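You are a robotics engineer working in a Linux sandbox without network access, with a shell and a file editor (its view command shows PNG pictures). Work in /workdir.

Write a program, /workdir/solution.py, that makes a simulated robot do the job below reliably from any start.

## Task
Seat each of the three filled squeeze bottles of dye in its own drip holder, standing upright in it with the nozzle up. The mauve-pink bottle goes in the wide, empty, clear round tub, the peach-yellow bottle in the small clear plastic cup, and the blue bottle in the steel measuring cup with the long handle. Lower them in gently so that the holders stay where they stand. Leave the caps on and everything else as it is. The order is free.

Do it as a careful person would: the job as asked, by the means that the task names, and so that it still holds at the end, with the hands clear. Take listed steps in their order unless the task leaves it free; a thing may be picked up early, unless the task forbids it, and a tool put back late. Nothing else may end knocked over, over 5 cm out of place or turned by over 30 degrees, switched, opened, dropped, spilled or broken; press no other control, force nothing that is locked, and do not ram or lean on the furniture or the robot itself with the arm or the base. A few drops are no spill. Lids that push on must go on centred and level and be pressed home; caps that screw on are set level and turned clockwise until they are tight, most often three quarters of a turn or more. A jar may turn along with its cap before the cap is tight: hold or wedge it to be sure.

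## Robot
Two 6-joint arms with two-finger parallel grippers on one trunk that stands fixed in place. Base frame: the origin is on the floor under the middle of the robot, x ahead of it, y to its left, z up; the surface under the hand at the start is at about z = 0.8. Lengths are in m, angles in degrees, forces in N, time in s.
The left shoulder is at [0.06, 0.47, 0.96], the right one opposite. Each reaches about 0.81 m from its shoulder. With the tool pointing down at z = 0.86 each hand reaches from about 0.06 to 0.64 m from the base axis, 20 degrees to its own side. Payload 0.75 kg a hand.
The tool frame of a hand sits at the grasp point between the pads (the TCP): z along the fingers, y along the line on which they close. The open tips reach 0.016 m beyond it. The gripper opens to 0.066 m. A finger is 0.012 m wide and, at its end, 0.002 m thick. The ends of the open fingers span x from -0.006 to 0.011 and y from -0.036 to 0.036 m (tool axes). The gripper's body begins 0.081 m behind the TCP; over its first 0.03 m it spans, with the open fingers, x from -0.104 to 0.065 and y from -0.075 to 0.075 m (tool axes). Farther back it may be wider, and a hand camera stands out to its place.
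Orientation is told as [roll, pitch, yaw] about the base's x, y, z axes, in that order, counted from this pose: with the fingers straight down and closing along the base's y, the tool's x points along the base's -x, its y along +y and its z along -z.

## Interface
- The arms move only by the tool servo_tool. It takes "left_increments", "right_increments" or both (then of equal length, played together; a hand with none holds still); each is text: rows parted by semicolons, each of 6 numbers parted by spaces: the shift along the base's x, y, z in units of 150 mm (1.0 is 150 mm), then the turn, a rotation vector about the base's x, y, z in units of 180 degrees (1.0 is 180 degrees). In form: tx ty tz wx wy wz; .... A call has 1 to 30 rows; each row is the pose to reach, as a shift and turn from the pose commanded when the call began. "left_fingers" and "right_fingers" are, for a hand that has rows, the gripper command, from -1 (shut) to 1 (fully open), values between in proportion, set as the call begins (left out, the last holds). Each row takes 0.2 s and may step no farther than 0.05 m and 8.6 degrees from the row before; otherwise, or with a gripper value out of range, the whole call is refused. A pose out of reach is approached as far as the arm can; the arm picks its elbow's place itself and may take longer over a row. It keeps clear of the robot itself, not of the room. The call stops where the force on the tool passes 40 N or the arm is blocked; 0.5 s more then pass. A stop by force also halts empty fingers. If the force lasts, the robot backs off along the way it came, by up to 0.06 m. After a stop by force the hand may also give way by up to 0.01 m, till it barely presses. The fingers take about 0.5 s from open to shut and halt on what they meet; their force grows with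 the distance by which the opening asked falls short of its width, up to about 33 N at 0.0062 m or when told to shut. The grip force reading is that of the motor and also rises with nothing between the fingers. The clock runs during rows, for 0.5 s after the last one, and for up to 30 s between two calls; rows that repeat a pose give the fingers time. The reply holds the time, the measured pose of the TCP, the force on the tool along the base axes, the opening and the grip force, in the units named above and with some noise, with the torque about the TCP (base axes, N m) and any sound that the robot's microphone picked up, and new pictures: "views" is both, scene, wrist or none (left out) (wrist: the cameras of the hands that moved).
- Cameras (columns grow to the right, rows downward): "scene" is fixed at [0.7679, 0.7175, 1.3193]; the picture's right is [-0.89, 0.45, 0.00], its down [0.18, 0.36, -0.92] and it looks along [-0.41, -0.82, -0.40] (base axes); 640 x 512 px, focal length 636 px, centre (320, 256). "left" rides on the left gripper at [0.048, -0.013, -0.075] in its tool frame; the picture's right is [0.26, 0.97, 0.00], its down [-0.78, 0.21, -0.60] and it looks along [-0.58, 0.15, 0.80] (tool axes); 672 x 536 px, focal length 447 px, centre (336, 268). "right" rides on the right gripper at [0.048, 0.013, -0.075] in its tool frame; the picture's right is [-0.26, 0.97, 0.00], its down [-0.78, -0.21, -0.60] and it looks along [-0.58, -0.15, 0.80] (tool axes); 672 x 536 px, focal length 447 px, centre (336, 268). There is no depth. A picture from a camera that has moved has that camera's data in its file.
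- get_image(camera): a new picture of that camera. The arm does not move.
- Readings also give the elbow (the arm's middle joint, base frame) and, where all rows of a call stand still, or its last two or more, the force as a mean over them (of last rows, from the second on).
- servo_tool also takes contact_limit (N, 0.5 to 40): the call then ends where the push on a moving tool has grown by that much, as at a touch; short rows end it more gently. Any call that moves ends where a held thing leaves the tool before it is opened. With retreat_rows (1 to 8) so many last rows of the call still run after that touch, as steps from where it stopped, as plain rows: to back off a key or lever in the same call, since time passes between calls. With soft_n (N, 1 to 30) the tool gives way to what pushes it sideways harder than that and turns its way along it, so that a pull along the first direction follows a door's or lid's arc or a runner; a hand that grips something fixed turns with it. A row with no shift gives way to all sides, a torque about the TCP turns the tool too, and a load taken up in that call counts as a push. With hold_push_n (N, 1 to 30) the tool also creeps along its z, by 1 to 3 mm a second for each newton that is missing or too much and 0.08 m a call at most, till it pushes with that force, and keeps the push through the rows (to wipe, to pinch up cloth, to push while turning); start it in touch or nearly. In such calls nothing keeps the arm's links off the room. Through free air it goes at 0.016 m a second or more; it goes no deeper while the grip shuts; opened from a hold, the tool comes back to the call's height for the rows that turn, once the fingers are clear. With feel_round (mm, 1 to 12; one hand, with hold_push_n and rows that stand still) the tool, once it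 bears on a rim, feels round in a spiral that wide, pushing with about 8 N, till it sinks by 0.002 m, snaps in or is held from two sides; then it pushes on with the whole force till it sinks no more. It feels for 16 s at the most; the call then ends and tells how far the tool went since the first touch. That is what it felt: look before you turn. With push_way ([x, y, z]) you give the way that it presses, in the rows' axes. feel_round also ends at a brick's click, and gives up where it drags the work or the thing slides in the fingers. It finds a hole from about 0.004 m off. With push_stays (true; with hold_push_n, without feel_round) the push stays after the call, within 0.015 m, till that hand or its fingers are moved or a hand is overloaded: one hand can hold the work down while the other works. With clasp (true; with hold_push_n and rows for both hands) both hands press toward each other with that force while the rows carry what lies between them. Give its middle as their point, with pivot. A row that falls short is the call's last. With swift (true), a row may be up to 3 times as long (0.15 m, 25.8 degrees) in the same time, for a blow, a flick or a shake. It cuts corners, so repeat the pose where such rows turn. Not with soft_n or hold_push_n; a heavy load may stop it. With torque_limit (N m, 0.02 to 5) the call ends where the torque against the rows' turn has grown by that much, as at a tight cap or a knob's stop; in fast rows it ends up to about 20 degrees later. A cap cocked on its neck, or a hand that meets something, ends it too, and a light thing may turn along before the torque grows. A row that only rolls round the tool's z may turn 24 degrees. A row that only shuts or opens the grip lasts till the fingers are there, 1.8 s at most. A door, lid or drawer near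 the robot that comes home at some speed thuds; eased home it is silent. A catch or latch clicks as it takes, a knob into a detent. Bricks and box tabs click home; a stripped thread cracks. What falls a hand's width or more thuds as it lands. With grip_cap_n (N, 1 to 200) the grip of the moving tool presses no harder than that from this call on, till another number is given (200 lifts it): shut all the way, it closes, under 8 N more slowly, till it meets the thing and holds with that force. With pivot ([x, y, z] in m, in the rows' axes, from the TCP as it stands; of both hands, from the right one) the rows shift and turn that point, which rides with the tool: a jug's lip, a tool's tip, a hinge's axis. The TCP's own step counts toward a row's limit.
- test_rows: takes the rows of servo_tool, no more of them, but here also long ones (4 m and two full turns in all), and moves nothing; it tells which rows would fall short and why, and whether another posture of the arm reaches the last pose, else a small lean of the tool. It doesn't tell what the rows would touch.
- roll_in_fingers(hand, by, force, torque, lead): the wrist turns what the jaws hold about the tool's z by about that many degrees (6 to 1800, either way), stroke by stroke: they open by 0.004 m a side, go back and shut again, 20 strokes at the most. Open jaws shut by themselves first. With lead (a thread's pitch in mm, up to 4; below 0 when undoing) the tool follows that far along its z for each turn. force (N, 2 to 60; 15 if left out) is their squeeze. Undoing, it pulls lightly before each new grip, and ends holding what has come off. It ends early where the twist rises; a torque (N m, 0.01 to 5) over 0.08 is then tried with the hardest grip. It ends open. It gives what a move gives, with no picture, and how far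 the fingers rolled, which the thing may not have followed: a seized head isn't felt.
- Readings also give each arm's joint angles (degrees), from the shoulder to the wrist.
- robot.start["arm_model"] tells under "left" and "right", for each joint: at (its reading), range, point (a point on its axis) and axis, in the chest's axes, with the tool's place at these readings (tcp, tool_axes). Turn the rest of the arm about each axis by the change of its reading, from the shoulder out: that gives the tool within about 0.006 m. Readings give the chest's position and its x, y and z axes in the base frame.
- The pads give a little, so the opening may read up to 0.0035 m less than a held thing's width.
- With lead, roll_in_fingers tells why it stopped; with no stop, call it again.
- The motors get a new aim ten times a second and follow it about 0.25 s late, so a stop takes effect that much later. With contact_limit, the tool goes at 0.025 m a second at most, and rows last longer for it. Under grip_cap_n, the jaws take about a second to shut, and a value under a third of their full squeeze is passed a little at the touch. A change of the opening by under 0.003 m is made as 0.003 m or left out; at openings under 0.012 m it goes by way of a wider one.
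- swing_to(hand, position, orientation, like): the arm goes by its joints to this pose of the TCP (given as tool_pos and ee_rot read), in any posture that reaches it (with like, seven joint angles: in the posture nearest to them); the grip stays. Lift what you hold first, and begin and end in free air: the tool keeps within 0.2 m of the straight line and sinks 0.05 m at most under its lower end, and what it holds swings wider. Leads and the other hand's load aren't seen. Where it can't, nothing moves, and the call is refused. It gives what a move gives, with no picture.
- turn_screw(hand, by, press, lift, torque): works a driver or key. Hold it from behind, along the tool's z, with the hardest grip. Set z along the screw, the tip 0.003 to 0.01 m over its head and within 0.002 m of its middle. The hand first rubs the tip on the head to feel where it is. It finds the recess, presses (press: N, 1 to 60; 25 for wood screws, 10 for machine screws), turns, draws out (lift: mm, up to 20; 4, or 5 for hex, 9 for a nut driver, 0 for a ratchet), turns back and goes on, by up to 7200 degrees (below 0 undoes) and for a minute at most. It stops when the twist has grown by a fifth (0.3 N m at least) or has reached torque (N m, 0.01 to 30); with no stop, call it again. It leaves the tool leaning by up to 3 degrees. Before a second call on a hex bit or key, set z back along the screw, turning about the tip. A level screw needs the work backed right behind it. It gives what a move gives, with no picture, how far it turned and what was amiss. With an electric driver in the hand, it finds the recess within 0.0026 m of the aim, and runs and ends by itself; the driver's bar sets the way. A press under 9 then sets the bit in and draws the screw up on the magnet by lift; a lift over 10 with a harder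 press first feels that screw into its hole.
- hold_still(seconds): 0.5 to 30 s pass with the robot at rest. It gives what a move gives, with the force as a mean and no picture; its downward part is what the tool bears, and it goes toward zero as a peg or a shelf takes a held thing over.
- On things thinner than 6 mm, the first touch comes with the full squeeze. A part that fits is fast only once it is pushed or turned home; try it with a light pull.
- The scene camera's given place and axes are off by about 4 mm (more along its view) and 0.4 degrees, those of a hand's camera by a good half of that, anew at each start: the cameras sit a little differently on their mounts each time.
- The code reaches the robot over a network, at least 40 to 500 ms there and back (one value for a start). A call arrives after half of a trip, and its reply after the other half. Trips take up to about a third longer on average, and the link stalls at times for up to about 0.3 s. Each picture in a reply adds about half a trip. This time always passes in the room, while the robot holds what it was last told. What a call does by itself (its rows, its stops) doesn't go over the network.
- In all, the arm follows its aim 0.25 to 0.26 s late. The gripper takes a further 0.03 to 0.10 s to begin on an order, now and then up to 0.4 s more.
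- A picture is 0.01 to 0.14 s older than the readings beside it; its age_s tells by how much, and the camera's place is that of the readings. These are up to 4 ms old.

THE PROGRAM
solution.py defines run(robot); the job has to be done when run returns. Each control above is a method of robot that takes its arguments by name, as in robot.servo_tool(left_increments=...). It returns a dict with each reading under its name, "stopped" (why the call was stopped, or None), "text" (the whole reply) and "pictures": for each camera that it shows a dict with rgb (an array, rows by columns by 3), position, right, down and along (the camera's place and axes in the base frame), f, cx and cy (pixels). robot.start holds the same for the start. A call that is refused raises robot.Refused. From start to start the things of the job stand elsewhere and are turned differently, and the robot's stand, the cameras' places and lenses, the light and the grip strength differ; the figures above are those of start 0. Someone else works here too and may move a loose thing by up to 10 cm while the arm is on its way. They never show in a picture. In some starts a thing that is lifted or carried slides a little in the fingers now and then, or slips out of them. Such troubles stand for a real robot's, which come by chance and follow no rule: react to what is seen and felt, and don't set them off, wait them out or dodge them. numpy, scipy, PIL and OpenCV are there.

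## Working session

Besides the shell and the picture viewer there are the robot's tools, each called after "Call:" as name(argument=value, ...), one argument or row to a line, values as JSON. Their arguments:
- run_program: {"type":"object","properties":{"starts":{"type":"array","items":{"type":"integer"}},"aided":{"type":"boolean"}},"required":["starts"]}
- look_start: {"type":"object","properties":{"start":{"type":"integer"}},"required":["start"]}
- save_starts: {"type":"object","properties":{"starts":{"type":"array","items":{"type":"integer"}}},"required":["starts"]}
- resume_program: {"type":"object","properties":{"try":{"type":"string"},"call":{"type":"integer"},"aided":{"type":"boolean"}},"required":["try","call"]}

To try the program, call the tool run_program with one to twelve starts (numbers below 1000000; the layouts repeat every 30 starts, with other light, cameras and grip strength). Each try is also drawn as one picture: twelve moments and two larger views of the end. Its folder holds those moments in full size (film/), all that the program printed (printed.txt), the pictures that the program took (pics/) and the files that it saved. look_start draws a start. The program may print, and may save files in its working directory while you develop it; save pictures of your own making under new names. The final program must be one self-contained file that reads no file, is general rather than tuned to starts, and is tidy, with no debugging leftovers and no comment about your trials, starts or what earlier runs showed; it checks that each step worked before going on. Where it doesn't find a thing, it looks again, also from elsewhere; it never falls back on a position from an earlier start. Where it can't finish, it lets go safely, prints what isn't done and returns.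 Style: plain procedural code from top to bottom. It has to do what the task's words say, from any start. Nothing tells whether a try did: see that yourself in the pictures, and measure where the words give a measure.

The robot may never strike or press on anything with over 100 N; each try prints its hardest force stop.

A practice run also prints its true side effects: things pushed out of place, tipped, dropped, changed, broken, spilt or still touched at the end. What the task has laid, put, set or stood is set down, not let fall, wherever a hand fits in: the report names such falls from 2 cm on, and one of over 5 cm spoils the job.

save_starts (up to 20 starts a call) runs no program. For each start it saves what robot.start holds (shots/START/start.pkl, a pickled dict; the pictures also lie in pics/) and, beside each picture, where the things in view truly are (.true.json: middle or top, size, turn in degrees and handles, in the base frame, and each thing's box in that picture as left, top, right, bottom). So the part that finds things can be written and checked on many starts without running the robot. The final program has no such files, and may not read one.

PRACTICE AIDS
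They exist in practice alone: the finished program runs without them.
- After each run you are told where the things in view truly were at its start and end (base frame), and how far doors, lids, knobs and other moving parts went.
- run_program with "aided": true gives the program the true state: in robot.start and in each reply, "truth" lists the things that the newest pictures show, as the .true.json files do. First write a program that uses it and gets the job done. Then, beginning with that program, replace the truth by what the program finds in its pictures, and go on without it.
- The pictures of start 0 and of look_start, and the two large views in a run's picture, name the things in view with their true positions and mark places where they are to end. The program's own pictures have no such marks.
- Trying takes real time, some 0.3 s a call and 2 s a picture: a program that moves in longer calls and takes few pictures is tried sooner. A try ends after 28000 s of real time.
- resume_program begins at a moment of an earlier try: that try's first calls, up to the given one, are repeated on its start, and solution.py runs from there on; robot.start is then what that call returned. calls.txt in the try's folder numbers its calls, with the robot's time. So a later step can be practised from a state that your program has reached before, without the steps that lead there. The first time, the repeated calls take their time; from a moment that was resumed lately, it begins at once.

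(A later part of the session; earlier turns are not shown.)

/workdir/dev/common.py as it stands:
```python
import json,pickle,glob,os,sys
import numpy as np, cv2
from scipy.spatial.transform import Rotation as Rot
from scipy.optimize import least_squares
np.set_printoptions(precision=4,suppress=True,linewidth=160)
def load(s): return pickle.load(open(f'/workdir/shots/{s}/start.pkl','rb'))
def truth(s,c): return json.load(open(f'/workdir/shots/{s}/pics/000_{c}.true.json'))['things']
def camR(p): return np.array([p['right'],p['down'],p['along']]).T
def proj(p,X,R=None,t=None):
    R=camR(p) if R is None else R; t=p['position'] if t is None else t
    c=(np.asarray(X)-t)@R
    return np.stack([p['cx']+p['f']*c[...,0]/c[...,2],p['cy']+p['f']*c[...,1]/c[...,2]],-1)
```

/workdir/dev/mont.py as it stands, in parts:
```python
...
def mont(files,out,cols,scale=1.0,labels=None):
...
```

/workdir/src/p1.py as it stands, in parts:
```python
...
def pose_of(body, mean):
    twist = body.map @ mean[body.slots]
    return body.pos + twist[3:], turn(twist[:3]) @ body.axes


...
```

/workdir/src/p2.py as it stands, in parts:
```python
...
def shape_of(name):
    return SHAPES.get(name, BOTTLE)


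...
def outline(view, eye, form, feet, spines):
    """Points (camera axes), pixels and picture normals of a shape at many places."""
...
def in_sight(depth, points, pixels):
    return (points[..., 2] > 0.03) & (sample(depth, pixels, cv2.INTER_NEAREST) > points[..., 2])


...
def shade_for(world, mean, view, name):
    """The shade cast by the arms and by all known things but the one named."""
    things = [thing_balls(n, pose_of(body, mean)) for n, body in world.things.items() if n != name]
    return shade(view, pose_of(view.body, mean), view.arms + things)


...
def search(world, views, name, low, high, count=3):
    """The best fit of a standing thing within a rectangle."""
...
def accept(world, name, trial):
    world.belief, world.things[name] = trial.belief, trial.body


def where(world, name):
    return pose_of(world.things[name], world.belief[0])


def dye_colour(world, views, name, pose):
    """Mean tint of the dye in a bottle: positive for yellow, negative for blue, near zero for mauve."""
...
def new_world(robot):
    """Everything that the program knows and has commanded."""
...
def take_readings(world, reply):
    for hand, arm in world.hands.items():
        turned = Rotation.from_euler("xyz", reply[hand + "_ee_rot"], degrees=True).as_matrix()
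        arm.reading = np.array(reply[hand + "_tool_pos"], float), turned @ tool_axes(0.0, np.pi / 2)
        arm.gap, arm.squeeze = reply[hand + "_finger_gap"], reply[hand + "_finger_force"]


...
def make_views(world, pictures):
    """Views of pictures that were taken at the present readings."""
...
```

View /workdir/start0/pics/000_scene.png

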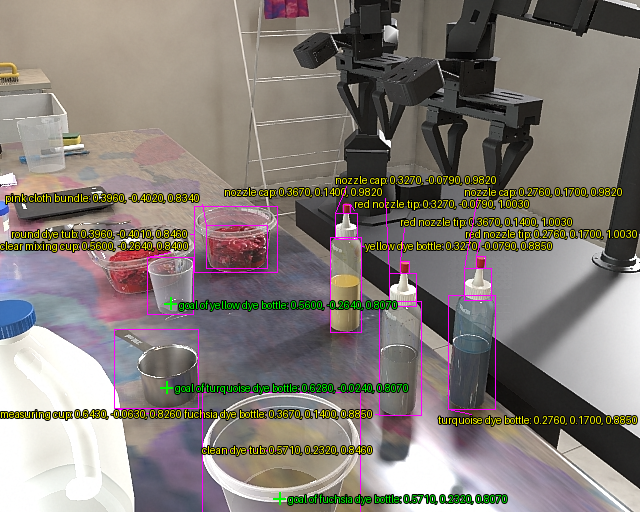

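Call:
run_program(
  starts=[0,1,2,3,4,5,6,7,8,9],
  aided=true,
)

```text
start 0: the program ran to its end; ended at 27 s after 21 calls; force stops 0; side effects: none; picture: runs/004_start0/film.png
truly, at the start (base frame, m): yellow dye bottle middle [0.327, -0.079, 0.885], turned -119.0 degrees; clear mixing cup middle [0.56, -0.264, 0.84], turned -92.0 degrees; fuchsia dye bottle middle [0.367, 0.14, 0.885], turned -95.0 degrees; clean dye tub middle [0.571, 0.232, 0.846], turned 16.0 degrees; turquoise dye bottle middle [0.276, 0.17, 0.885], turned 30.0 degrees; measuring cup middle [0.643, -0.063, 0.826], turned -69.0 degrees; red nozzle tip middle [0.276, 0.17, 1.003], turned 30.0 degrees; red nozzle tip middle [0.327, -0.079, 1.003], turned -119.0 degrees; red nozzle tip middle [0.367, 0.14, 1.003], turned -95.0 degrees; nozzle cap middle [0.276, 0.17, 0.982], turned 30.0 degrees; nozzle cap middle [0.367, 0.14, 0.982], turned -95.0 degrees; nozzle cap middle [0.327, -0.079, 0.982], turned -119.0 degrees; round dye tub middle [0.396, -0.401, 0.846], turned -80.0 degrees; pink cloth bundle middle [0.396, -0.402, 0.834]
truly, at the end (base frame, m): yellow dye bottle middle [0.327, -0.079, 0.885], turned -119.0 degrees; clear mixing cup middle [0.56, -0.264, 0.84], turned -92.0 degrees; fuchsia dye bottle middle [0.367, 0.14, 0.885], turned -95.0 degrees; clean dye tub middle [0.571, 0.232, 0.846], turned 16.0 degrees; turquoise dye bottle middle [0.276, 0.17, 0.885], turned 30.0 degrees; measuring cup middle [0.643, -0.063, 0.826], turned -69.0 degrees; red nozzle tip middle [0.276, 0.17, 1.003], turned 30.0 degrees; nozzle cap middle [0.276, 0.17, 0.982], turned 30.0 degrees; red nozzle tip middle [0.367, 0.14, 1.003], turned -95.0 degrees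; nozzle cap middle [0.367, 0.14, 0.982], turned -95.0 degrees; round dye tub middle [0.396, -0.401, 0.846], turned -80.0 degrees; red nozzle tip middle [0.327, -0.079, 1.003], turned -119.0 degrees; pink cloth bundle middle [0.396, -0.402, 0.834]; nozzle cap middle [0.327, -0.079, 0.982], turned -119.0 degrees

start 1: the program ran to its end; ended at 30 s after 21 calls; force stops 0; side effects: none; picture: runs/004_start1/film.png
truly, at the start (base frame, m): yellow dye bottle middle [0.391, -0.317, 0.885], turned 169.0 degrees; clear mixing cup middle [0.528, -0.219, 0.84], turned 68.0 degrees; fuchsia dye bottle middle [0.488, 0.142, 0.885], turned 101.0 degrees; clean dye tub middle [0.542, 0.305, 0.846], turned 27.0 degrees; turquoise dye bottle middle [0.411, 0.068, 0.885], turned 100.0 degrees; measuring cup middle [0.413, -0.06, 0.826], turned -168.0 degrees; red nozzle tip middle [0.411, 0.068, 1.003], turned 100.0 degrees; nozzle cap middle [0.411, 0.068, 0.982], turned 100.0 degrees; red nozzle tip middle [0.488, 0.142, 1.003], turned 101.0 degrees; nozzle cap middle [0.488, 0.142, 0.982], turned 101.0 degrees; red nozzle tip middle [0.391, -0.317, 1.003], turned 169.0 degrees; nozzle cap middle [0.391, -0.317, 0.982], turned 169.0 degrees
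truly, at the end (base frame, m): yellow dye bottle middle [0.391, -0.317, 0.885], turned 169.0 degrees; clear mixing cup middle [0.528, -0.219, 0.84], turned 68.0 degrees; fuchsia dye bottle middle [0.488, 0.142, 0.885], turned 101.0 degrees; clean dye tub middle [0.542, 0.305, 0.846], turned 27.0 degrees; turquoise dye bottle middle [0.411, 0.068, 0.885], turned 100.0 degrees; measuring cup middle [0.413, -0.06, 0.826], turned -168.0 degrees; red nozzle tip middle [0.391, -0.317, 1.003], turned 169.0 degrees; nozzle cap middle [0.391, -0.317, 0.982], turned 169.0 degrees; red nozzle tip middle [0.488, 0.142, 1.003], turned 101.0 degrees; round dye tub middle [0.396, -0.451, 0.846], turned -80.0 degrees; pink cloth bundle middle [0.396, -0.452, 0.834]; nozzle cap middle [0.488, 0.142, 0.982], turned 101.0 degrees; red nozzle tip middle [0.411, 0.068, 1.003], turned 100.0 degrees; nozzle cap middle [0.411, 0.068, 0.982], turned 100.0 degrees

start 2: the program ran to its end; ended at 29 s after 21 calls; force stops 0; side effects: none; picture: runs/004_start2/film.png
truly, at the start (base frame, m): yellow dye bottle middle [0.32, -0.071, 0.885], turned 24.0 degrees; clear mixing cup middle [0.589, -0.256, 0.84], turned -2.0 degrees; fuchsia dye bottle middle [0.337, 0.144, 0.885], turned 75.0 degrees; clean dye tub middle [0.543, 0.174, 0.846], turned 91.0 degrees; turquoise dye bottle middle [0.303, 0.064, 0.885], turned 56.0 degrees; measuring cup middle [0.588, -0.007, 0.826], turned -103.0 degrees; red nozzle tip middle [0.303, 0.064, 1.003], turned 56.0 degrees; red nozzle tip middle [0.32, -0.071, 1.003], turned 24.0 degrees; red nozzle tip middle [0.337, 0.144, 1.003], turned 75.0 degrees; nozzle cap middle [0.303, 0.064, 0.982], turned 56.0 degrees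; nozzle cap middle [0.32, -0.071, 0.982], turned 24.0 degrees; nozzle cap middle [0.337, 0.144, 0.982], turned 75.0 degrees; round dye tub middle [0.396, -0.401, 0.846], turned -80.0 degrees; pink cloth bundle middle [0.396, -0.402, 0.834]
truly, at the end (base frame, m): yellow dye bottle middle [0.32, -0.071, 0.885], turned 24.0 degrees; clear mixing cup middle [0.589, -0.256, 0.84], turned -2.0 degrees; fuchsia dye bottle middle [0.337, 0.144, 0.885], turned 75.0 degrees; clean dye tub middle [0.543, 0.174, 0.846], turned 91.0 degrees; turquoise dye bottle middle [0.303, 0.064, 0.885], turned 56.0 degrees; measuring cup middle [0.588, -0.007, 0.826], turned -103.0 degrees; red nozzle tip middle [0.337, 0.144, 1.003], turned 75.0 degrees; nozzle cap middle [0.337, 0.144, 0.982], turned 75.0 degrees; round dye tub middle [0.396, -0.401, 0.846], turned -80.0 degrees; pink cloth bundle middle [0.396, -0.402, 0.834]; red nozzle tip middle [0.32, -0.071, 1.003], turned 24.0 degrees; red nozzle tip middle [0.303, 0.064, 1.003], turned 56.0 degrees; nozzle cap middle [0.32, -0.071, 0.982], turned 24.0 degrees; nozzle cap middle [0.303, 0.064, 0.982], turned 56.0 degrees

start 3: the program ran to its end; ended at 28 s after 21 calls; force stops 0; side effects: none; picture: runs/004_start3/film.png
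truly, at the start (base frame, m): yellow dye bottle middle [0.392, -0.229, 0.885], turned -13.0 degrees; clear mixing cup middle [0.577, -0.237, 0.84], turned -131.0 degrees; fuchsia dye bottle middle [0.348, 0.31, 0.885], turned -10.0 degrees; clean dye tub middle [0.624, 0.312, 0.846], turned -84.0 degrees; turquoise dye bottle middle [0.369, -0.022, 0.885], turned -70.0 degrees; measuring cup middle [0.568, 0.04, 0.826], turned 140.0 degrees; red nozzle tip middle [0.348, 0.31, 1.003], turned -10.0 degrees; red nozzle tip middle [0.369, -0.022, 1.003], turned -70.0 degrees; nozzle cap middle [0.348, 0.31, 0.982], turned -10.0 degrees; red nozzle tip middle [0.392, -0.229, 1.003], turned -13.0 degrees; nozzle cap middle [0.369, -0.022, 0.982], turned -70.0 degrees; nozzle cap middle [0.392, -0.229, 0.982], turned -13.0 degrees; round dye tub middle [0.446, -0.401, 0.846], turned -80.0 degrees; pink cloth bundle middle [0.446, -0.402, 0.834]
truly, at the end (base frame, m): yellow dye bottle middle [0.392, -0.229, 0.885], turned -13.0 degrees; clear mixing cup middle [0.577, -0.237, 0.84], turned -131.0 degrees; fuchsia dye bottle middle [0.348, 0.31, 0.885], turned -10.0 degrees; clean dye tub middle [0.624, 0.312, 0.846], turned -84.0 degrees; turquoise dye bottle middle [0.369, -0.022, 0.885], turned -70.0 degrees; measuring cup middle [0.568, 0.04, 0.826], turned 140.0 degrees; red nozzle tip middle [0.348, 0.31, 1.003], turned -10.0 degrees; nozzle cap middle [0.348, 0.31, 0.982], turned -10.0 degrees; red nozzle tip middle [0.392, -0.229, 1.003], turned -13.0 degrees; nozzle cap middle [0.392, -0.229, 0.982], turned -13.0 degrees; round dye tub middle [0.446, -0.401, 0.846], turned -80.0 degrees; pink cloth bundle middle [0.446, -0.402, 0.834]; red nozzle tip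 middle [0.369, -0.022, 1.003], turned -70.0 degrees; nozzle cap middle [0.369, -0.022, 0.982], turned -70.0 degrees

start 4: the program ran to its end; ended at 33 s after 21 calls; force stops 0; side effects: none; picture: runs/004_start4/film.png
truly, at the start (base frame, m): yellow dye bottle middle [0.4, -0.351, 0.885], turned 169.0 degrees; clear mixing cup middle [0.541, -0.358, 0.84], turned -85.0 degrees; fuchsia dye bottle middle [0.275, 0.046, 0.885], turned -150.0 degrees; clean dye tub middle [0.539, 0.181, 0.846], turned -1.0 degrees; turquoise dye bottle middle [0.307, -0.091, 0.885], turned 89.0 degrees; measuring cup middle [0.549, -0.141, 0.826], turned 35.0 degrees; red nozzle tip middle [0.4, -0.351, 1.003], turned 169.0 degrees; red nozzle tip middle [0.307, -0.091, 1.003], turned 89.0 degrees; nozzle cap middle [0.4, -0.351, 0.982], turned 169.0 degrees; nozzle cap middle [0.307, -0.091, 0.982], turned 89.0 degrees; red nozzle tip middle [0.275, 0.046, 1.003], turned -150.0 degrees; nozzle cap middle [0.275, 0.046, 0.982], turned -150.0 degrees; round dye tub middle [0.396, -0.501, 0.846], turned -80.0 degrees; pink cloth bundle middle [0.396, -0.502, 0.834]; square dye tub middle [0.581, -0.504, 0.838], turned -86.0 degrees; red cloth bundle middle [0.581, -0.504, 0.827]
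truly, at the end (base frame, m): yellow dye bottle middle [0.4, -0.351, 0.885], turned 169.0 degrees; clear mixing cup middle [0.541, -0.358, 0.84], turned -85.0 degrees; fuchsia dye bottle middle [0.275, 0.046, 0.885], turned -150.0 degrees; clean dye tub middle [0.539, 0.181, 0.846], turned -1.0 degrees; turquoise dye bottle middle [0.307, -0.091, 0.885], turned 89.0 degrees; measuring cup middle [0.549, -0.141, 0.826], turned 35.0 degrees; red nozzle tip middle [0.4, -0.351, 1.003], turned 169.0 degrees; nozzle cap middle [0.4, -0.351, 0.982], turned 169.0 degrees; red nozzle tip middle [0.307, -0.091, 1.003], turned 89.0 degrees; nozzle cap middle [0.307, -0.091, 0.982], turned 89.0 degrees; round dye tub middle [0.396, -0.501, 0.846], turned -80.0 degrees; pink cloth bundle middle [0.396, -0.502, 0.834]; red nozzle tip middle [0.275, 0.046, 1.003], turned -150.0 degrees; nozzle cap middle [0.275, 0.046, 0.982], turned -150.0 degrees

start 5: the program ran to its end; ended at 27 s after 21 calls; force stops 0; side effects: none; picture: runs/004_start5/film.png
truly, at the start (base frame, m): yellow dye bottle middle [0.325, -0.245, 0.885], turned 12.0 degrees; clear mixing cup middle [0.421, -0.15, 0.84], turned 8.0 degrees; fuchsia dye bottle middle [0.481, 0.336, 0.885], turned -55.0 degrees; clean dye tub middle [0.526, 0.158, 0.846], turned 101.0 degrees; turquoise dye bottle middle [0.331, 0.168, 0.885], turned 139.0 degrees; measuring cup middle [0.576, -0.044, 0.826], turned 28.0 degrees; red nozzle tip middle [0.331, 0.168, 1.003], turned 139.0 degrees; nozzle cap middle [0.331, 0.168, 0.982], turned 139.0 degrees; red nozzle tip middle [0.328, -0.245, 1.003], turned 12.0 degrees; nozzle cap middle [0.327, -0.245, 0.982], turned 12.0 degrees; red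 nozzle tip middle [0.481, 0.336, 1.003], turned -55.0 degrees; nozzle cap middle [0.481, 0.336, 0.982], turned -55.0 degrees; round dye tub middle [0.446, -0.401, 0.846], turned -80.0 degrees; pink cloth bundle middle [0.446, -0.402, 0.834]
truly, at the end (base frame, m): yellow dye bottle middle [0.325, -0.245, 0.885], turned 12.0 degrees; clear mixing cup middle [0.421, -0.15, 0.84], turned 8.0 degrees; fuchsia dye bottle middle [0.481, 0.336, 0.885], turned -55.0 degrees; clean dye tub middle [0.526, 0.158, 0.846], turned 101.0 degrees; turquoise dye bottle middle [0.331, 0.168, 0.885], turned 139.0 degrees; measuring cup middle [0.576, -0.044, 0.826], turned 28.0 degrees; red nozzle tip middle [0.328, -0.245, 1.003], turned 12.0 degrees; nozzle cap middle [0.327, -0.245, 0.982], turned 12.0 degrees; red nozzle tip middle [0.481, 0.336, 1.003], turned -55.0 degrees; nozzle cap middle [0.481, 0.336, 0.982], turned -55.0 degrees; red nozzle tip middle [0.331, 0.168, 1.003], turned 139.0 degrees; nozzle cap middle [0.331, 0.168, 0.982], turned 139.0 degrees; round dye tub middle [0.446, -0.401, 0.846], turned -80.0 degrees; pink cloth bundle middle [0.446, -0.402, 0.834]

start 6: the program ran to its end; ended at 27 s after 21 calls; force stops 0; side effects: none; picture: runs/004_start6/film.png
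truly, at the start (base frame, m): yellow dye bottle middle [0.442, -0.139, 0.885], turned 149.0 degrees; clear mixing cup middle [0.579, -0.284, 0.84], turned 21.0 degrees; fuchsia dye bottle middle [0.35, 0.243, 0.885], turned 111.0 degrees; clean dye tub middle [0.615, 0.271, 0.846], turned -3.0 degrees; turquoise dye bottle middle [0.527, 0.074, 0.885], turned 68.0 degrees; measuring cup middle [0.687, -0.119, 0.826], turned -63.0 degrees; red nozzle tip middle [0.35, 0.243, 1.003], turned 111.0 degrees; nozzle cap middle [0.35, 0.243, 0.982], turned 111.0 degrees; red nozzle tip middle [0.442, -0.139, 1.003], turned 149.0 degrees; nozzle cap middle [0.442, -0.139, 0.982], turned 149.0 degrees; red nozzle tip middle [0.527, 0.074, 1.003], turned 68.0 degrees; nozzle cap middle [0.527, 0.074, 0.982], turned 68.0 degrees
truly, at the end (base frame, m): yellow dye bottle middle [0.442, -0.139, 0.885], turned 149.0 degrees; clear mixing cup middle [0.579, -0.284, 0.84], turned 21.0 degrees; fuchsia dye bottle middle [0.35, 0.243, 0.885], turned 111.0 degrees; clean dye tub middle [0.615, 0.271, 0.846], turned -3.0 degrees; turquoise dye bottle middle [0.527, 0.074, 0.885], turned 68.0 degrees; measuring cup middle [0.687, -0.119, 0.826], turned -63.0 degrees; red nozzle tip middle [0.35, 0.243, 1.003], turned 111.0 degrees; nozzle cap middle [0.35, 0.243, 0.982], turned 111.0 degrees; red nozzle tip middle [0.442, -0.139, 1.003], turned 149.0 degrees; nozzle cap middle [0.442, -0.139, 0.982], turned 149.0 degrees; round dye tub middle [0.446, -0.451, 0.846], turned -80.0 degrees; pink cloth bundle middle [0.446, -0.452, 0.834]; red nozzle tip middle [0.527, 0.074, 1.003], turned 68.0 degrees; nozzle cap middle [0.527, 0.074, 0.982], turned 68.0 degrees

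start 7: the program ran to its end; ended at 24 s after 21 calls; force stops 0; side effects: none; picture: runs/004_start7/film.png
truly, at the start (base frame, m): yellow dye bottle middle [0.5, -0.348, 0.885], turned 86.0 degrees; clear mixing cup middle [0.597, -0.287, 0.84], turned -73.0 degrees; fuchsia dye bottle middle [0.45, 0.145, 0.885], turned 81.0 degrees; clean dye tub middle [0.578, 0.144, 0.846], turned -11.0 degrees; turquoise dye bottle middle [0.376, -0.031, 0.885], turned 78.0 degrees; measuring cup middle [0.549, -0.097, 0.826], turned 28.0 degrees; red nozzle tip middle [0.376, -0.031, 1.003], turned 78.0 degrees; nozzle cap middle [0.376, -0.031, 0.982], turned 78.0 degrees; red nozzle tip middle [0.45, 0.145, 1.003], turned 81.0 degrees; nozzle cap middle [0.45, 0.145, 0.982], turned 81.0 degrees; round dye tub middle [0.396, -0.501, 0.846], turned -80.0 degrees; pink cloth bundle middle [0.396, -0.502, 0.834]; teaspoon middle [0.61, -0.76, 0.807], turned -5.0 degrees
truly, at the end (base frame, m): yellow dye bottle middle [0.5, -0.348, 0.885], turned 86.0 degrees; clear mixing cup middle [0.597, -0.287, 0.84], turned -73.0 degrees; fuchsia dye bottle middle [0.45, 0.145, 0.885], turned 81.0 degrees; clean dye tub middle [0.578, 0.144, 0.846], turned -11.0 degrees; turquoise dye bottle middle [0.376, -0.031, 0.885], turned 78.0 degrees; measuring cup middle [0.549, -0.097, 0.826], turned 28.0 degrees; red nozzle tip middle [0.5, -0.348, 1.003], turned 86.0 degrees; nozzle cap middle [0.5, -0.348, 0.982], turned 86.0 degrees; nozzle cap middle [0.45, 0.145, 0.982], turned 81.0 degrees; round dye tub middle [0.396, -0.501, 0.846], turned -80.0 degrees; pink cloth bundle middle [0.396, -0.502, 0.834]; red nozzle tip middle [0.376, -0.031,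 1.003], turned 78.0 degrees; nozzle cap middle [0.376, -0.031, 0.982], turned 78.0 degrees

start 8: the program ran to its end; ended at 33 s after 21 calls; force stops 0; side effects: none; picture: runs/004_start8/film.png
truly, at the start (base frame, m): yellow dye bottle middle [0.416, -0.309, 0.885], turned -69.0 degrees; clear mixing cup middle [0.584, -0.311, 0.84], turned 33.0 degrees; fuchsia dye bottle middle [0.473, 0.246, 0.885], turned -92.0 degrees; clean dye tub middle [0.544, 0.082, 0.846], turned 18.0 degrees; turquoise dye bottle middle [0.376, -0.17, 0.885], turned -153.0 degrees; measuring cup middle [0.59, -0.137, 0.826], turned -154.0 degrees; red nozzle tip middle [0.376, -0.17, 1.003], turned -153.0 degrees; red nozzle tip middle [0.416, -0.309, 1.003], turned -69.0 degrees; nozzle cap middle [0.376, -0.17, 0.982], turned -153.0 degrees; nozzle cap middle [0.416, -0.309, 0.982], turned -69.0 degrees; red nozzle tip middle [0.473, 0.246, 1.003], turned -92.0 degrees; nozzle cap middle [0.473, 0.246, 0.982], turned -92.0 degrees; round dye tub middle [0.396, -0.501, 0.846], turned -80.0 degrees; pink cloth bundle middle [0.396, -0.502, 0.834]; square dye tub middle [0.581, -0.504, 0.838], turned -86.0 degrees; red cloth bundle middle [0.581, -0.504, 0.827]
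truly, at the end (base frame, m): yellow dye bottle middle [0.416, -0.309, 0.885], turned -69.0 degrees; clear mixing cup middle [0.584, -0.311, 0.84], turned 33.0 degrees; fuchsia dye bottle middle [0.473, 0.246, 0.885], turned -92.0 degrees; clean dye tub middle [0.544, 0.082, 0.846], turned 18.0 degrees; turquoise dye bottle middle [0.376, -0.17, 0.885], turned -153.0 degrees; measuring cup middle [0.59, -0.137, 0.826], turned -154.0 degrees; red nozzle tip middle [0.416, -0.309, 1.003], turned -69.0 degrees; nozzle cap middle [0.416, -0.309, 0.982], turned -69.0 degrees; red nozzle tip middle [0.473, 0.246, 1.003], turned -92.0 degrees; red nozzle tip middle [0.376, -0.17, 1.003], turned -153.0 degrees; nozzle cap middle [0.473, 0.246, 0.982], turned -92.0 degrees; nozzle cap middle [0.376, -0.17, 0.982], turned -153.0 degrees; round dye tub middle [0.396, -0.501, 0.846], turned -80.0 degrees; pink cloth bundle middle [0.396, -0.502, 0.834]

start 9: the program ran to its end; ended at 27 s after 21 calls; force stops 0; side effects: none; picture: runs/004_start9/film.png
truly, at the start (base frame, m): yellow dye bottle middle [0.393, -0.185, 0.885], turned -96.0 degrees; clear mixing cup middle [0.445, -0.313, 0.84], turned 90.0 degrees; fuchsia dye bottle middle [0.381, 0.261, 0.885], turned 77.0 degrees; clean dye tub middle [0.435, 0.117, 0.846], turned 27.0 degrees; turquoise dye bottle middle [0.382, -0.033, 0.885], turned 91.0 degrees; measuring cup middle [0.59, -0.1, 0.826], turned 84.0 degrees; red nozzle tip middle [0.393, -0.185, 1.003], turned -96.0 degrees; nozzle cap middle [0.393, -0.185, 0.982], turned -96.0 degrees; red nozzle tip middle [0.382, -0.033, 1.003], turned 91.0 degrees; nozzle cap middle [0.382, -0.033, 0.982], turned 91.0 degrees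; red nozzle tip middle [0.381, 0.261, 1.003], turned 77.0 degrees; nozzle cap middle [0.381, 0.261, 0.982], turned 77.0 degrees; round dye tub middle [0.396, -0.451, 0.846], turned -80.0 degrees; pink cloth bundle middle [0.396, -0.452, 0.834]; square dye tub middle [0.581, -0.454, 0.838], turned -86.0 degrees; red cloth bundle middle [0.581, -0.454, 0.827]
truly, at the end (base frame, m): yellow dye bottle middle [0.393, -0.185, 0.885], turned -96.0 degrees; clear mixing cup middle [0.445, -0.313, 0.84], turned 90.0 degrees; fuchsia dye bottle middle [0.381, 0.261, 0.885], turned 77.0 degrees; clean dye tub middle [0.435, 0.117, 0.846], turned 27.0 degrees; turquoise dye bottle middle [0.382, -0.033, 0.885], turned 91.0 degrees; measuring cup middle [0.59, -0.1, 0.826], turned 84.0 degrees; red nozzle tip middle [0.381, 0.261, 1.003], turned 77.0 degrees; nozzle cap middle [0.381, 0.261, 0.982], turned 77.0 degrees; red nozzle tip middle [0.393, -0.185, 1.003], turned -96.0 degrees; nozzle cap middle [0.393, -0.185, 0.982], turned -96.0 degrees; round dye tub middle [0.396, -0.451, 0.846], turned -80.0 degrees; pink cloth bundle middle [0.396, -0.452, 0.834]; red nozzle tip middle [0.382, -0.033, 1.003], turned 91.0 degrees; nozzle cap middle [0.382, -0.033, 0.982], turned 91.0 degrees
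```

```bash
cd /workdir && cat > dev/surv.py <<'EOF'
import sys,time,pickle,glob
sys.path.insert(0,'/workdir/dev')
from common import *
exec(open('/workdir/src/p1.py').read()+open('/workdir/src/p2.py').read())
TN={'fuchsia dye bottle':'mauve bottle','yellow dye bottle':'yellow bottle','turquoise dye bottle':'blue bottle','clean dye tub':'tub','clear mixing cup':'clear cup','measuring cup':'steel cup','round dye tub':'other tub'}
def truths(tr):
    out={}
    for t in tr:
        if t['name'] in TN:
            c=np.array(t['centre'][:2],float)
            if t['name']=='measuring cup': c=c-0.042*np.array([np.cos(np.radians(t['yaw'])),np.sin(np.radians(t['yaw']))])
            out[TN[t['name']]]=c
    return out
def load_survey(path):
    LOG=pickle.load(open(path,'rb'))
    w=new_world(Record(start=LOG[0][0])); views=[]
    for r,p in LOG:
        take_readings(w,r); views+=make_views(w,p)
    T={}
    for r,p in LOG:
        if r.get('truth'): T.update(truths(r['truth']))
    return w,views,T,LOG
def draw(w,v,names=None):
    im=v.rgb[...,::-1].copy(); m=w.belief[0]
    for n,b in w.things.items():
        pose=pose_of(b,m); f=shape_of(n)
        pts,px,nr,ex=outline(v,pose_of(v.body,m),f,pose[0][None],pose[1][None,:,2])
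        seen=ex&in_sight(shade_for(w,m,v,n),pts,px)
        for q,s,e in zip(px[0],seen[0],ex[0]):
            if e and np.abs(q).max()<2000: cv2.circle(im,(int((q[0]-.5)*16),int((q[1]-.5)*16)),20,(0,255,0) if s else (0,0,255),-1,cv2.LINE_AA,4)
    return im
if __name__=='__main__':
    for s in sys.argv[2:]:
        w,views,T,LOG=load_survey(f'/workdir/runs/{sys.argv[1]}_start{s}/log.pkl')
        print('start',s)
        low,high=np.array([0.17,-0.6]),np.array([0.85,0.6])
        for n in ['b0','b1','b2','b3','steel cup','tub','clear cup']:
            t0=time.time(); tr=search(w,views,n,low,high)
            p=pose_of(tr.body,tr.belief[0])
            near=min(T,key=lambda k:np.linalg.norm(T[k]-p[0][:2]))
            if n!='b3': accept(w,n,tr)
            print('  %-10s val %.2f share %.1f ratio %.2f n %d  %-14s err %s col %.2f  t %.1f'%(n,tr.value,tr.share,tr.value/max(tr.share,.01),len(tr.cameras),near,np.round((p[0][:2]-T[near])*1000,1),dye_colour(w,views,n,p) if n[0]=='b' else 0,time.time()-t0))
        print('  final',{n:np.round((where(w,n)[0][:2]-min(T.values(),key=lambda c:np.linalg.norm(c-where(w,n)[0][:2])))*1000,1).tolist() for n in w.things})
        import mont; mont.mont([draw(w,v) for v in views],f'/workdir/view/surv{s}.png',4,0.7)
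EOF
python3 dev/surv.py 004 0 1 2 3 4 5 6 7 8 9
```

```text
start 0
  b0         val 3.34 share 5.4 ratio 0.62 n 6  yellow bottle  err [-4.3  5.9] col 0.22  t 2.3
  b1         val 3.12 share 6.0 ratio 0.52 n 7  mauve bottle   err [-1.2  2.4] col 0.03  t 1.9
  b2         val 2.00 share 4.0 ratio 0.50 n 5  blue bottle    err [-0.7  3.6] col -0.08  t 1.7
  b3         val 0.30 share 2.0 ratio 0.15 n 2  other tub      err [-116.  -167.2] col 0.08  t 1.7
  steel cup  val 2.93 share 7.0 ratio 0.42 n 7  steel cup      err [-2.3  0.6] col 0.00  t 1.5
  tub        val 2.71 share 5.0 ratio 0.55 n 8  tub            err [-1.6  1.1] col 0.00  t 2.4
  clear cup  val 2.96 share 5.0 ratio 0.59 n 5  clear cup      err [-4.   1.6] col 0.00  t 1.8
  final {'b0': [-2.9, 3.1], 'b1': [-1.5, 2.3], 'b2': [-1.0, 3.1], 'steel cup': [-2.2, 1.3], 'tub': [-1.5, 0.8], 'clear cup': [-4.0, 1.6]}
start 1
  b0         val 2.93 share 5.2 ratio 0.56 n 6  yellow bottle  err [-1.   6.7] col 0.31  t 2.2
  b1         val 2.94 share 6.3 ratio 0.47 n 7  mauve bottle   err [1.2 4. ] col 0.09  t 2.2
  b2         val 2.75 share 6.1 ratio 0.45 n 8  blue bottle    err [1.7 2.2] col -0.02  t 1.8
  b3         val 0.37 share 3.6 ratio 0.11 n 3  clear cup      err [ 320.  -155.3] col 0.10  t 1.7
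  steel cup  val 2.02 share 5.8 ratio 0.35 n 8  steel cup      err [0.8 2. ] col 0.00  t 1.6
  tub        val 1.82 share 4.2 ratio 0.43 n 6  tub            err [2.8 0.1] col 0.00  t 2.5
  clear cup  val 3.82 share 6.6 ratio 0.58 n 8  clear cup      err [1.1 0.7] col 0.00  t 1.7
  final {'b0': [1.0, 0.9], 'b1': [2.2, 0.8], 'b2': [2.1, 1.1], 'steel cup': [1.9, 1.4], 'tub': [3.0, 0.2], 'clear cup': [1.1, 0.7]}
start 2
  b0         val 3.49 share 5.7 ratio 0.61 n 7  yellow bottle  err [-1.5  0. ] col 0.23  t 2.2
  b1         val 2.83 share 5.3 ratio 0.54 n 6  mauve bottle   err [ 1.7 -1.2] col 0.03  t 2.0
  b2         val 2.47 share 5.1 ratio 0.48 n 7  blue bottle    err [ 0.9 -1.3] col -0.11  t 1.7
  b3         val 0.34 share 3.4 ratio 0.10 n 3  clear cup      err [257.5 -74.1] col 0.02  t 1.8
  steel cup  val 2.60 share 7.5 ratio 0.35 n 8  steel cup      err [ 2.4 -3. ] col 0.00  t 1.5
  tub        val 2.98 share 5.5 ratio 0.54 n 8  tub            err [ 1.6 -3. ] col 0.00  t 2.4
  clear cup  val 2.60 share 5.2 ratio 0.50 n 5  clear cup      err [ 0.3 -2.1] col 0.00  t 1.7
  final {'b0': [1.1, -1.5], 'b1': [2.1, -1.6], 'b2': [1.5, -1.5], 'steel cup': [2.2, -3.0], 'tub': [1.8, -2.8], 'clear cup': [0.3, -2.1]}
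start 3
  b0         val 3.29 share 5.5 ratio 0.60 n 6  yellow bottle  err [-1.1 -5. ] col 0.19  t 2.2
  b1         val 2.77 share 5.3 ratio 0.52 n 7  blue bottle    err [-1.  -3.8] col -0.08  t 2.1
  b2         val 2.59 share 4.9 ratio 0.52 n 6  mauve bottle   err [3.1 0.3] col 0.08  t 1.9
  b3         val 0.24 share 3.9 ratio 0.06 n 3  tub            err [-117.7  174.5] col 0.12  t 1.7
  steel cup  val 2.58 share 6.6 ratio 0.39 n 7  steel cup      err [ 0.4 -2.1] col 0.00  t 1.4
  tub        val 1.53 share 4.9 ratio 0.31 n 5  tub            err [ 1.5 -0.9] col 0.00  t 2.2
  clear cup  val 3.26 share 5.3 ratio 0.61 n 6  clear cup      err [-1.9 -1.4] col 0.00  t 1.6
  final {'b0': [-2.4, -1.0], 'b1': [-2.3, -1.1], 'b2': [1.1, 0.7], 'steel cup': [-0.5, -2.3], 'tub': [0.8, -1.3], 'clear cup': [-1.9, -1.4]}
start 4
  b0         val 2.82 share 4.9 ratio 0.58 n 6  yellow bottle  err [6.1 1.5] col 0.23  t 2.0
  b1         val 1.99 share 4.1 ratio 0.49 n 5  blue bottle    err [ 6.4 -1.1] col -0.10  t 2.0
  b2         val 1.92 share 4.0 ratio 0.48 n 5  mauve bottle   err [ 3.9 -2.4] col 0.04  t 1.7
  b3         val 0.34 share 3.6 ratio 0.09 n 3  clear cup      err [311.9 -64.5] col 0.03  t 1.6
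  steel cup  val 2.46 share 6.2 ratio 0.39 n 7  steel cup      err [ 4.8 -0.2] col 0.00  t 1.5
  tub        val 2.21 share 4.5 ratio 0.49 n 7  tub            err [ 3.8 -1.3] col 0.00  t 2.3
  clear cup  val 3.96 share 6.7 ratio 0.59 n 7  clear cup      err [5.8 0.4] col 0.00  t 1.5
  final {'b0': [6.3, -0.3], 'b1': [5.6, -0.7], 'b2': [4.8, -1.4], 'steel cup': [5.1, 0.5], 'tub': [3.7, -1.3], 'clear cup': [5.8, 0.4]}
start 5
  b0         val 2.90 share 5.1 ratio 0.57 n 6  yellow bottle  err [-5.2  9. ] col 0.22  t 2.1
  b1         val 2.57 share 5.3 ratio 0.49 n 6  blue bottle    err [0.7 4.1] col -0.15  t 2.2
  b2         val 2.18 share 5.1 ratio 0.43 n 6  mauve bottle   err [1.  2.1] col -0.00  t 1.6
  b3         val 0.04 share 1.1 ratio 0.04 n 0  other tub      err [ 394. -164.] col -0.00  t 1.7
  steel cup  val 2.65 share 7.0 ratio 0.38 n 7  steel cup      err [1.4 2.8] col 0.00  t 1.5
  tub        val 2.94 share 5.6 ratio 0.53 n 8  tub            err [0.6 3. ] col 0.00  t 2.4
  clear cup  val 3.81 share 6.1 ratio 0.62 n 7  clear cup      err [0. 4.] col 0.00  t 1.7
  final {'b0': [-2.1, 4.4], 'b1': [0.2, 3.9], 'b2': [0.7, 3.2], 'steel cup': [0.6, 3.0], 'tub': [0.4, 3.3], 'clear cup': [0.0, 4.0]}
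start 6
  b0         val 4.28 share 7.1 ratio 0.60 n 8  yellow bottle  err [6.  0.9] col 0.22  t 2.4
  b1         val 3.12 share 6.9 ratio 0.45 n 7  blue bottle    err [ 7. -2.] col -0.10  t 1.9
  b2         val 2.53 share 5.3 ratio 0.47 n 6  mauve bottle   err [ 7.2 -2.7] col 0.03  t 1.8
  b3         val 0.29 share 1.6 ratio 0.18 n 2  other tub      err [ 253.3 -105.4] col 0.06  t 1.8
  steel cup  val 2.54 share 6.7 ratio 0.38 n 7  steel cup      err [ 8.1 -3.4] col 0.00  t 1.5
  tub        val 1.75 share 4.6 ratio 0.38 n 7  tub            err [ 6.2 -3.3] col 0.00  t 2.4
  clear cup  val 2.93 share 5.2 ratio 0.56 n 6  clear cup      err [ 6.4 -2.9] col 0.00  t 1.7
  final {'b0': [6.6, -2.9], 'b1': [6.2, -3.4], 'b2': [6.5, -2.8], 'steel cup': [7.7, -3.0], 'tub': [6.1, -2.8], 'clear cup': [6.4, -2.9]}
start 7
  b0         val 2.89 share 4.9 ratio 0.59 n 6  yellow bottle  err [2.7 7.3] col 0.21  t 2.1
  b1         val 2.93 share 6.2 ratio 0.47 n 7  mauve bottle   err [4.5 1.8] col 0.02  t 1.9
  b2         val 2.76 share 6.4 ratio 0.43 n 7  blue bottle    err [4.1 1.1] col -0.12  t 1.6
  b3         val 2.13 share 3.6 ratio 0.59 n 6  yellow bottle  err [ 5.3 -3.2] col nan  t 1.8
  steel cup  val 2.02 share 5.9 ratio 0.34 n 6  steel cup      err [ 4.2 -0.6] col 0.00  t 1.6
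  tub        val 1.87 share 4.8 ratio 0.39 n 8  tub            err [3.2 0. ] col 0.00  t 2.3
  clear cup  val 2.28 share 4.2 ratio 0.55 n 5  clear cup      err [ 3.1 -0.6] col 0.00  t 1.6
  final {'b0': [2.5, -0.1], 'b1': [3.8, 1.3], 'b2': [3.2, 1.4], 'steel cup': [3.7, -0.3], 'tub': [3.1, 0.6], 'clear cup': [3.1, -0.6]}
start 8
  b0         val 3.38 share 5.7 ratio 0.59 n 6  yellow bottle  err [4.6 7.2] col 0.21  t 2.2
  b1         val 2.79 share 5.4 ratio 0.52 n 7  mauve bottle   err [-0.2 -2.2] col 0.02  t 1.9
  b2         val 2.73 share 5.3 ratio 0.51 n 6  blue bottle    err [3.3 1.2] col -0.12  t 1.7
  b3         val 0.36 share 2.9 ratio 0.12 n 3  clear cup      err [ 259.3 -112.9] col 0.01  t 1.7
  steel cup  val 2.54 share 7.0 ratio 0.36 n 8  steel cup      err [2.6 2.6] col 0.00  t 1.5
  tub        val 3.08 share 5.8 ratio 0.53 n 7  tub            err [0.6 1.7] col 0.00  t 2.1
  clear cup  val 3.57 share 5.9 ratio 0.60 n 7  clear cup      err [1.6 3. ] col 0.00  t 1.5
  final {'b0': [2.0, 2.7], 'b1': [-0.5, 1.4], 'b2': [1.9, 2.5], 'steel cup': [2.2, 2.8], 'tub': [0.4, 1.7], 'clear cup': [1.6, 3.0]}
start 9
  b0         val 3.24 share 5.8 ratio 0.56 n 7  yellow bottle  err [ 1.3 -0. ] col 0.14  t 2.2
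  b1         val 1.60 share 6.4 ratio 0.25 n 4  blue bottle    err [ 2.1 -1.3] col -0.05  t 1.9
  b2         val 0.60 share 5.0 ratio 0.12 n 3  mauve bottle   err [ 17.3 -53. ] col 0.03  t 1.9
  b3         val 0.08 share 2.0 ratio 0.04 n 0  mauve bottle   err [-161.  -51.] col -0.01  t 1.7
  steel cup  val 1.62 share 7.2 ratio 0.23 n 6  steel cup      err [-1.6  0.2] col 0.00  t 1.6
  tub        val 0.85 share 4.6 ratio 0.18 n 4  tub            err [-2.8 -0.9] col 0.00  t 2.4
  clear cup  val 3.84 share 6.3 ratio 0.61 n 6  clear cup      err [-1.9  0.6] col 0.00  t 1.5
  final {'b0': [-1.8, 0.4], 'b1': [-2.1, -0.2], 'b2': [17.1, -53.6], 'steel cup': [-2.0, 0.5], 'tub': [-2.9, -0.8], 'clear cup': [-1.9, 0.6]}
```

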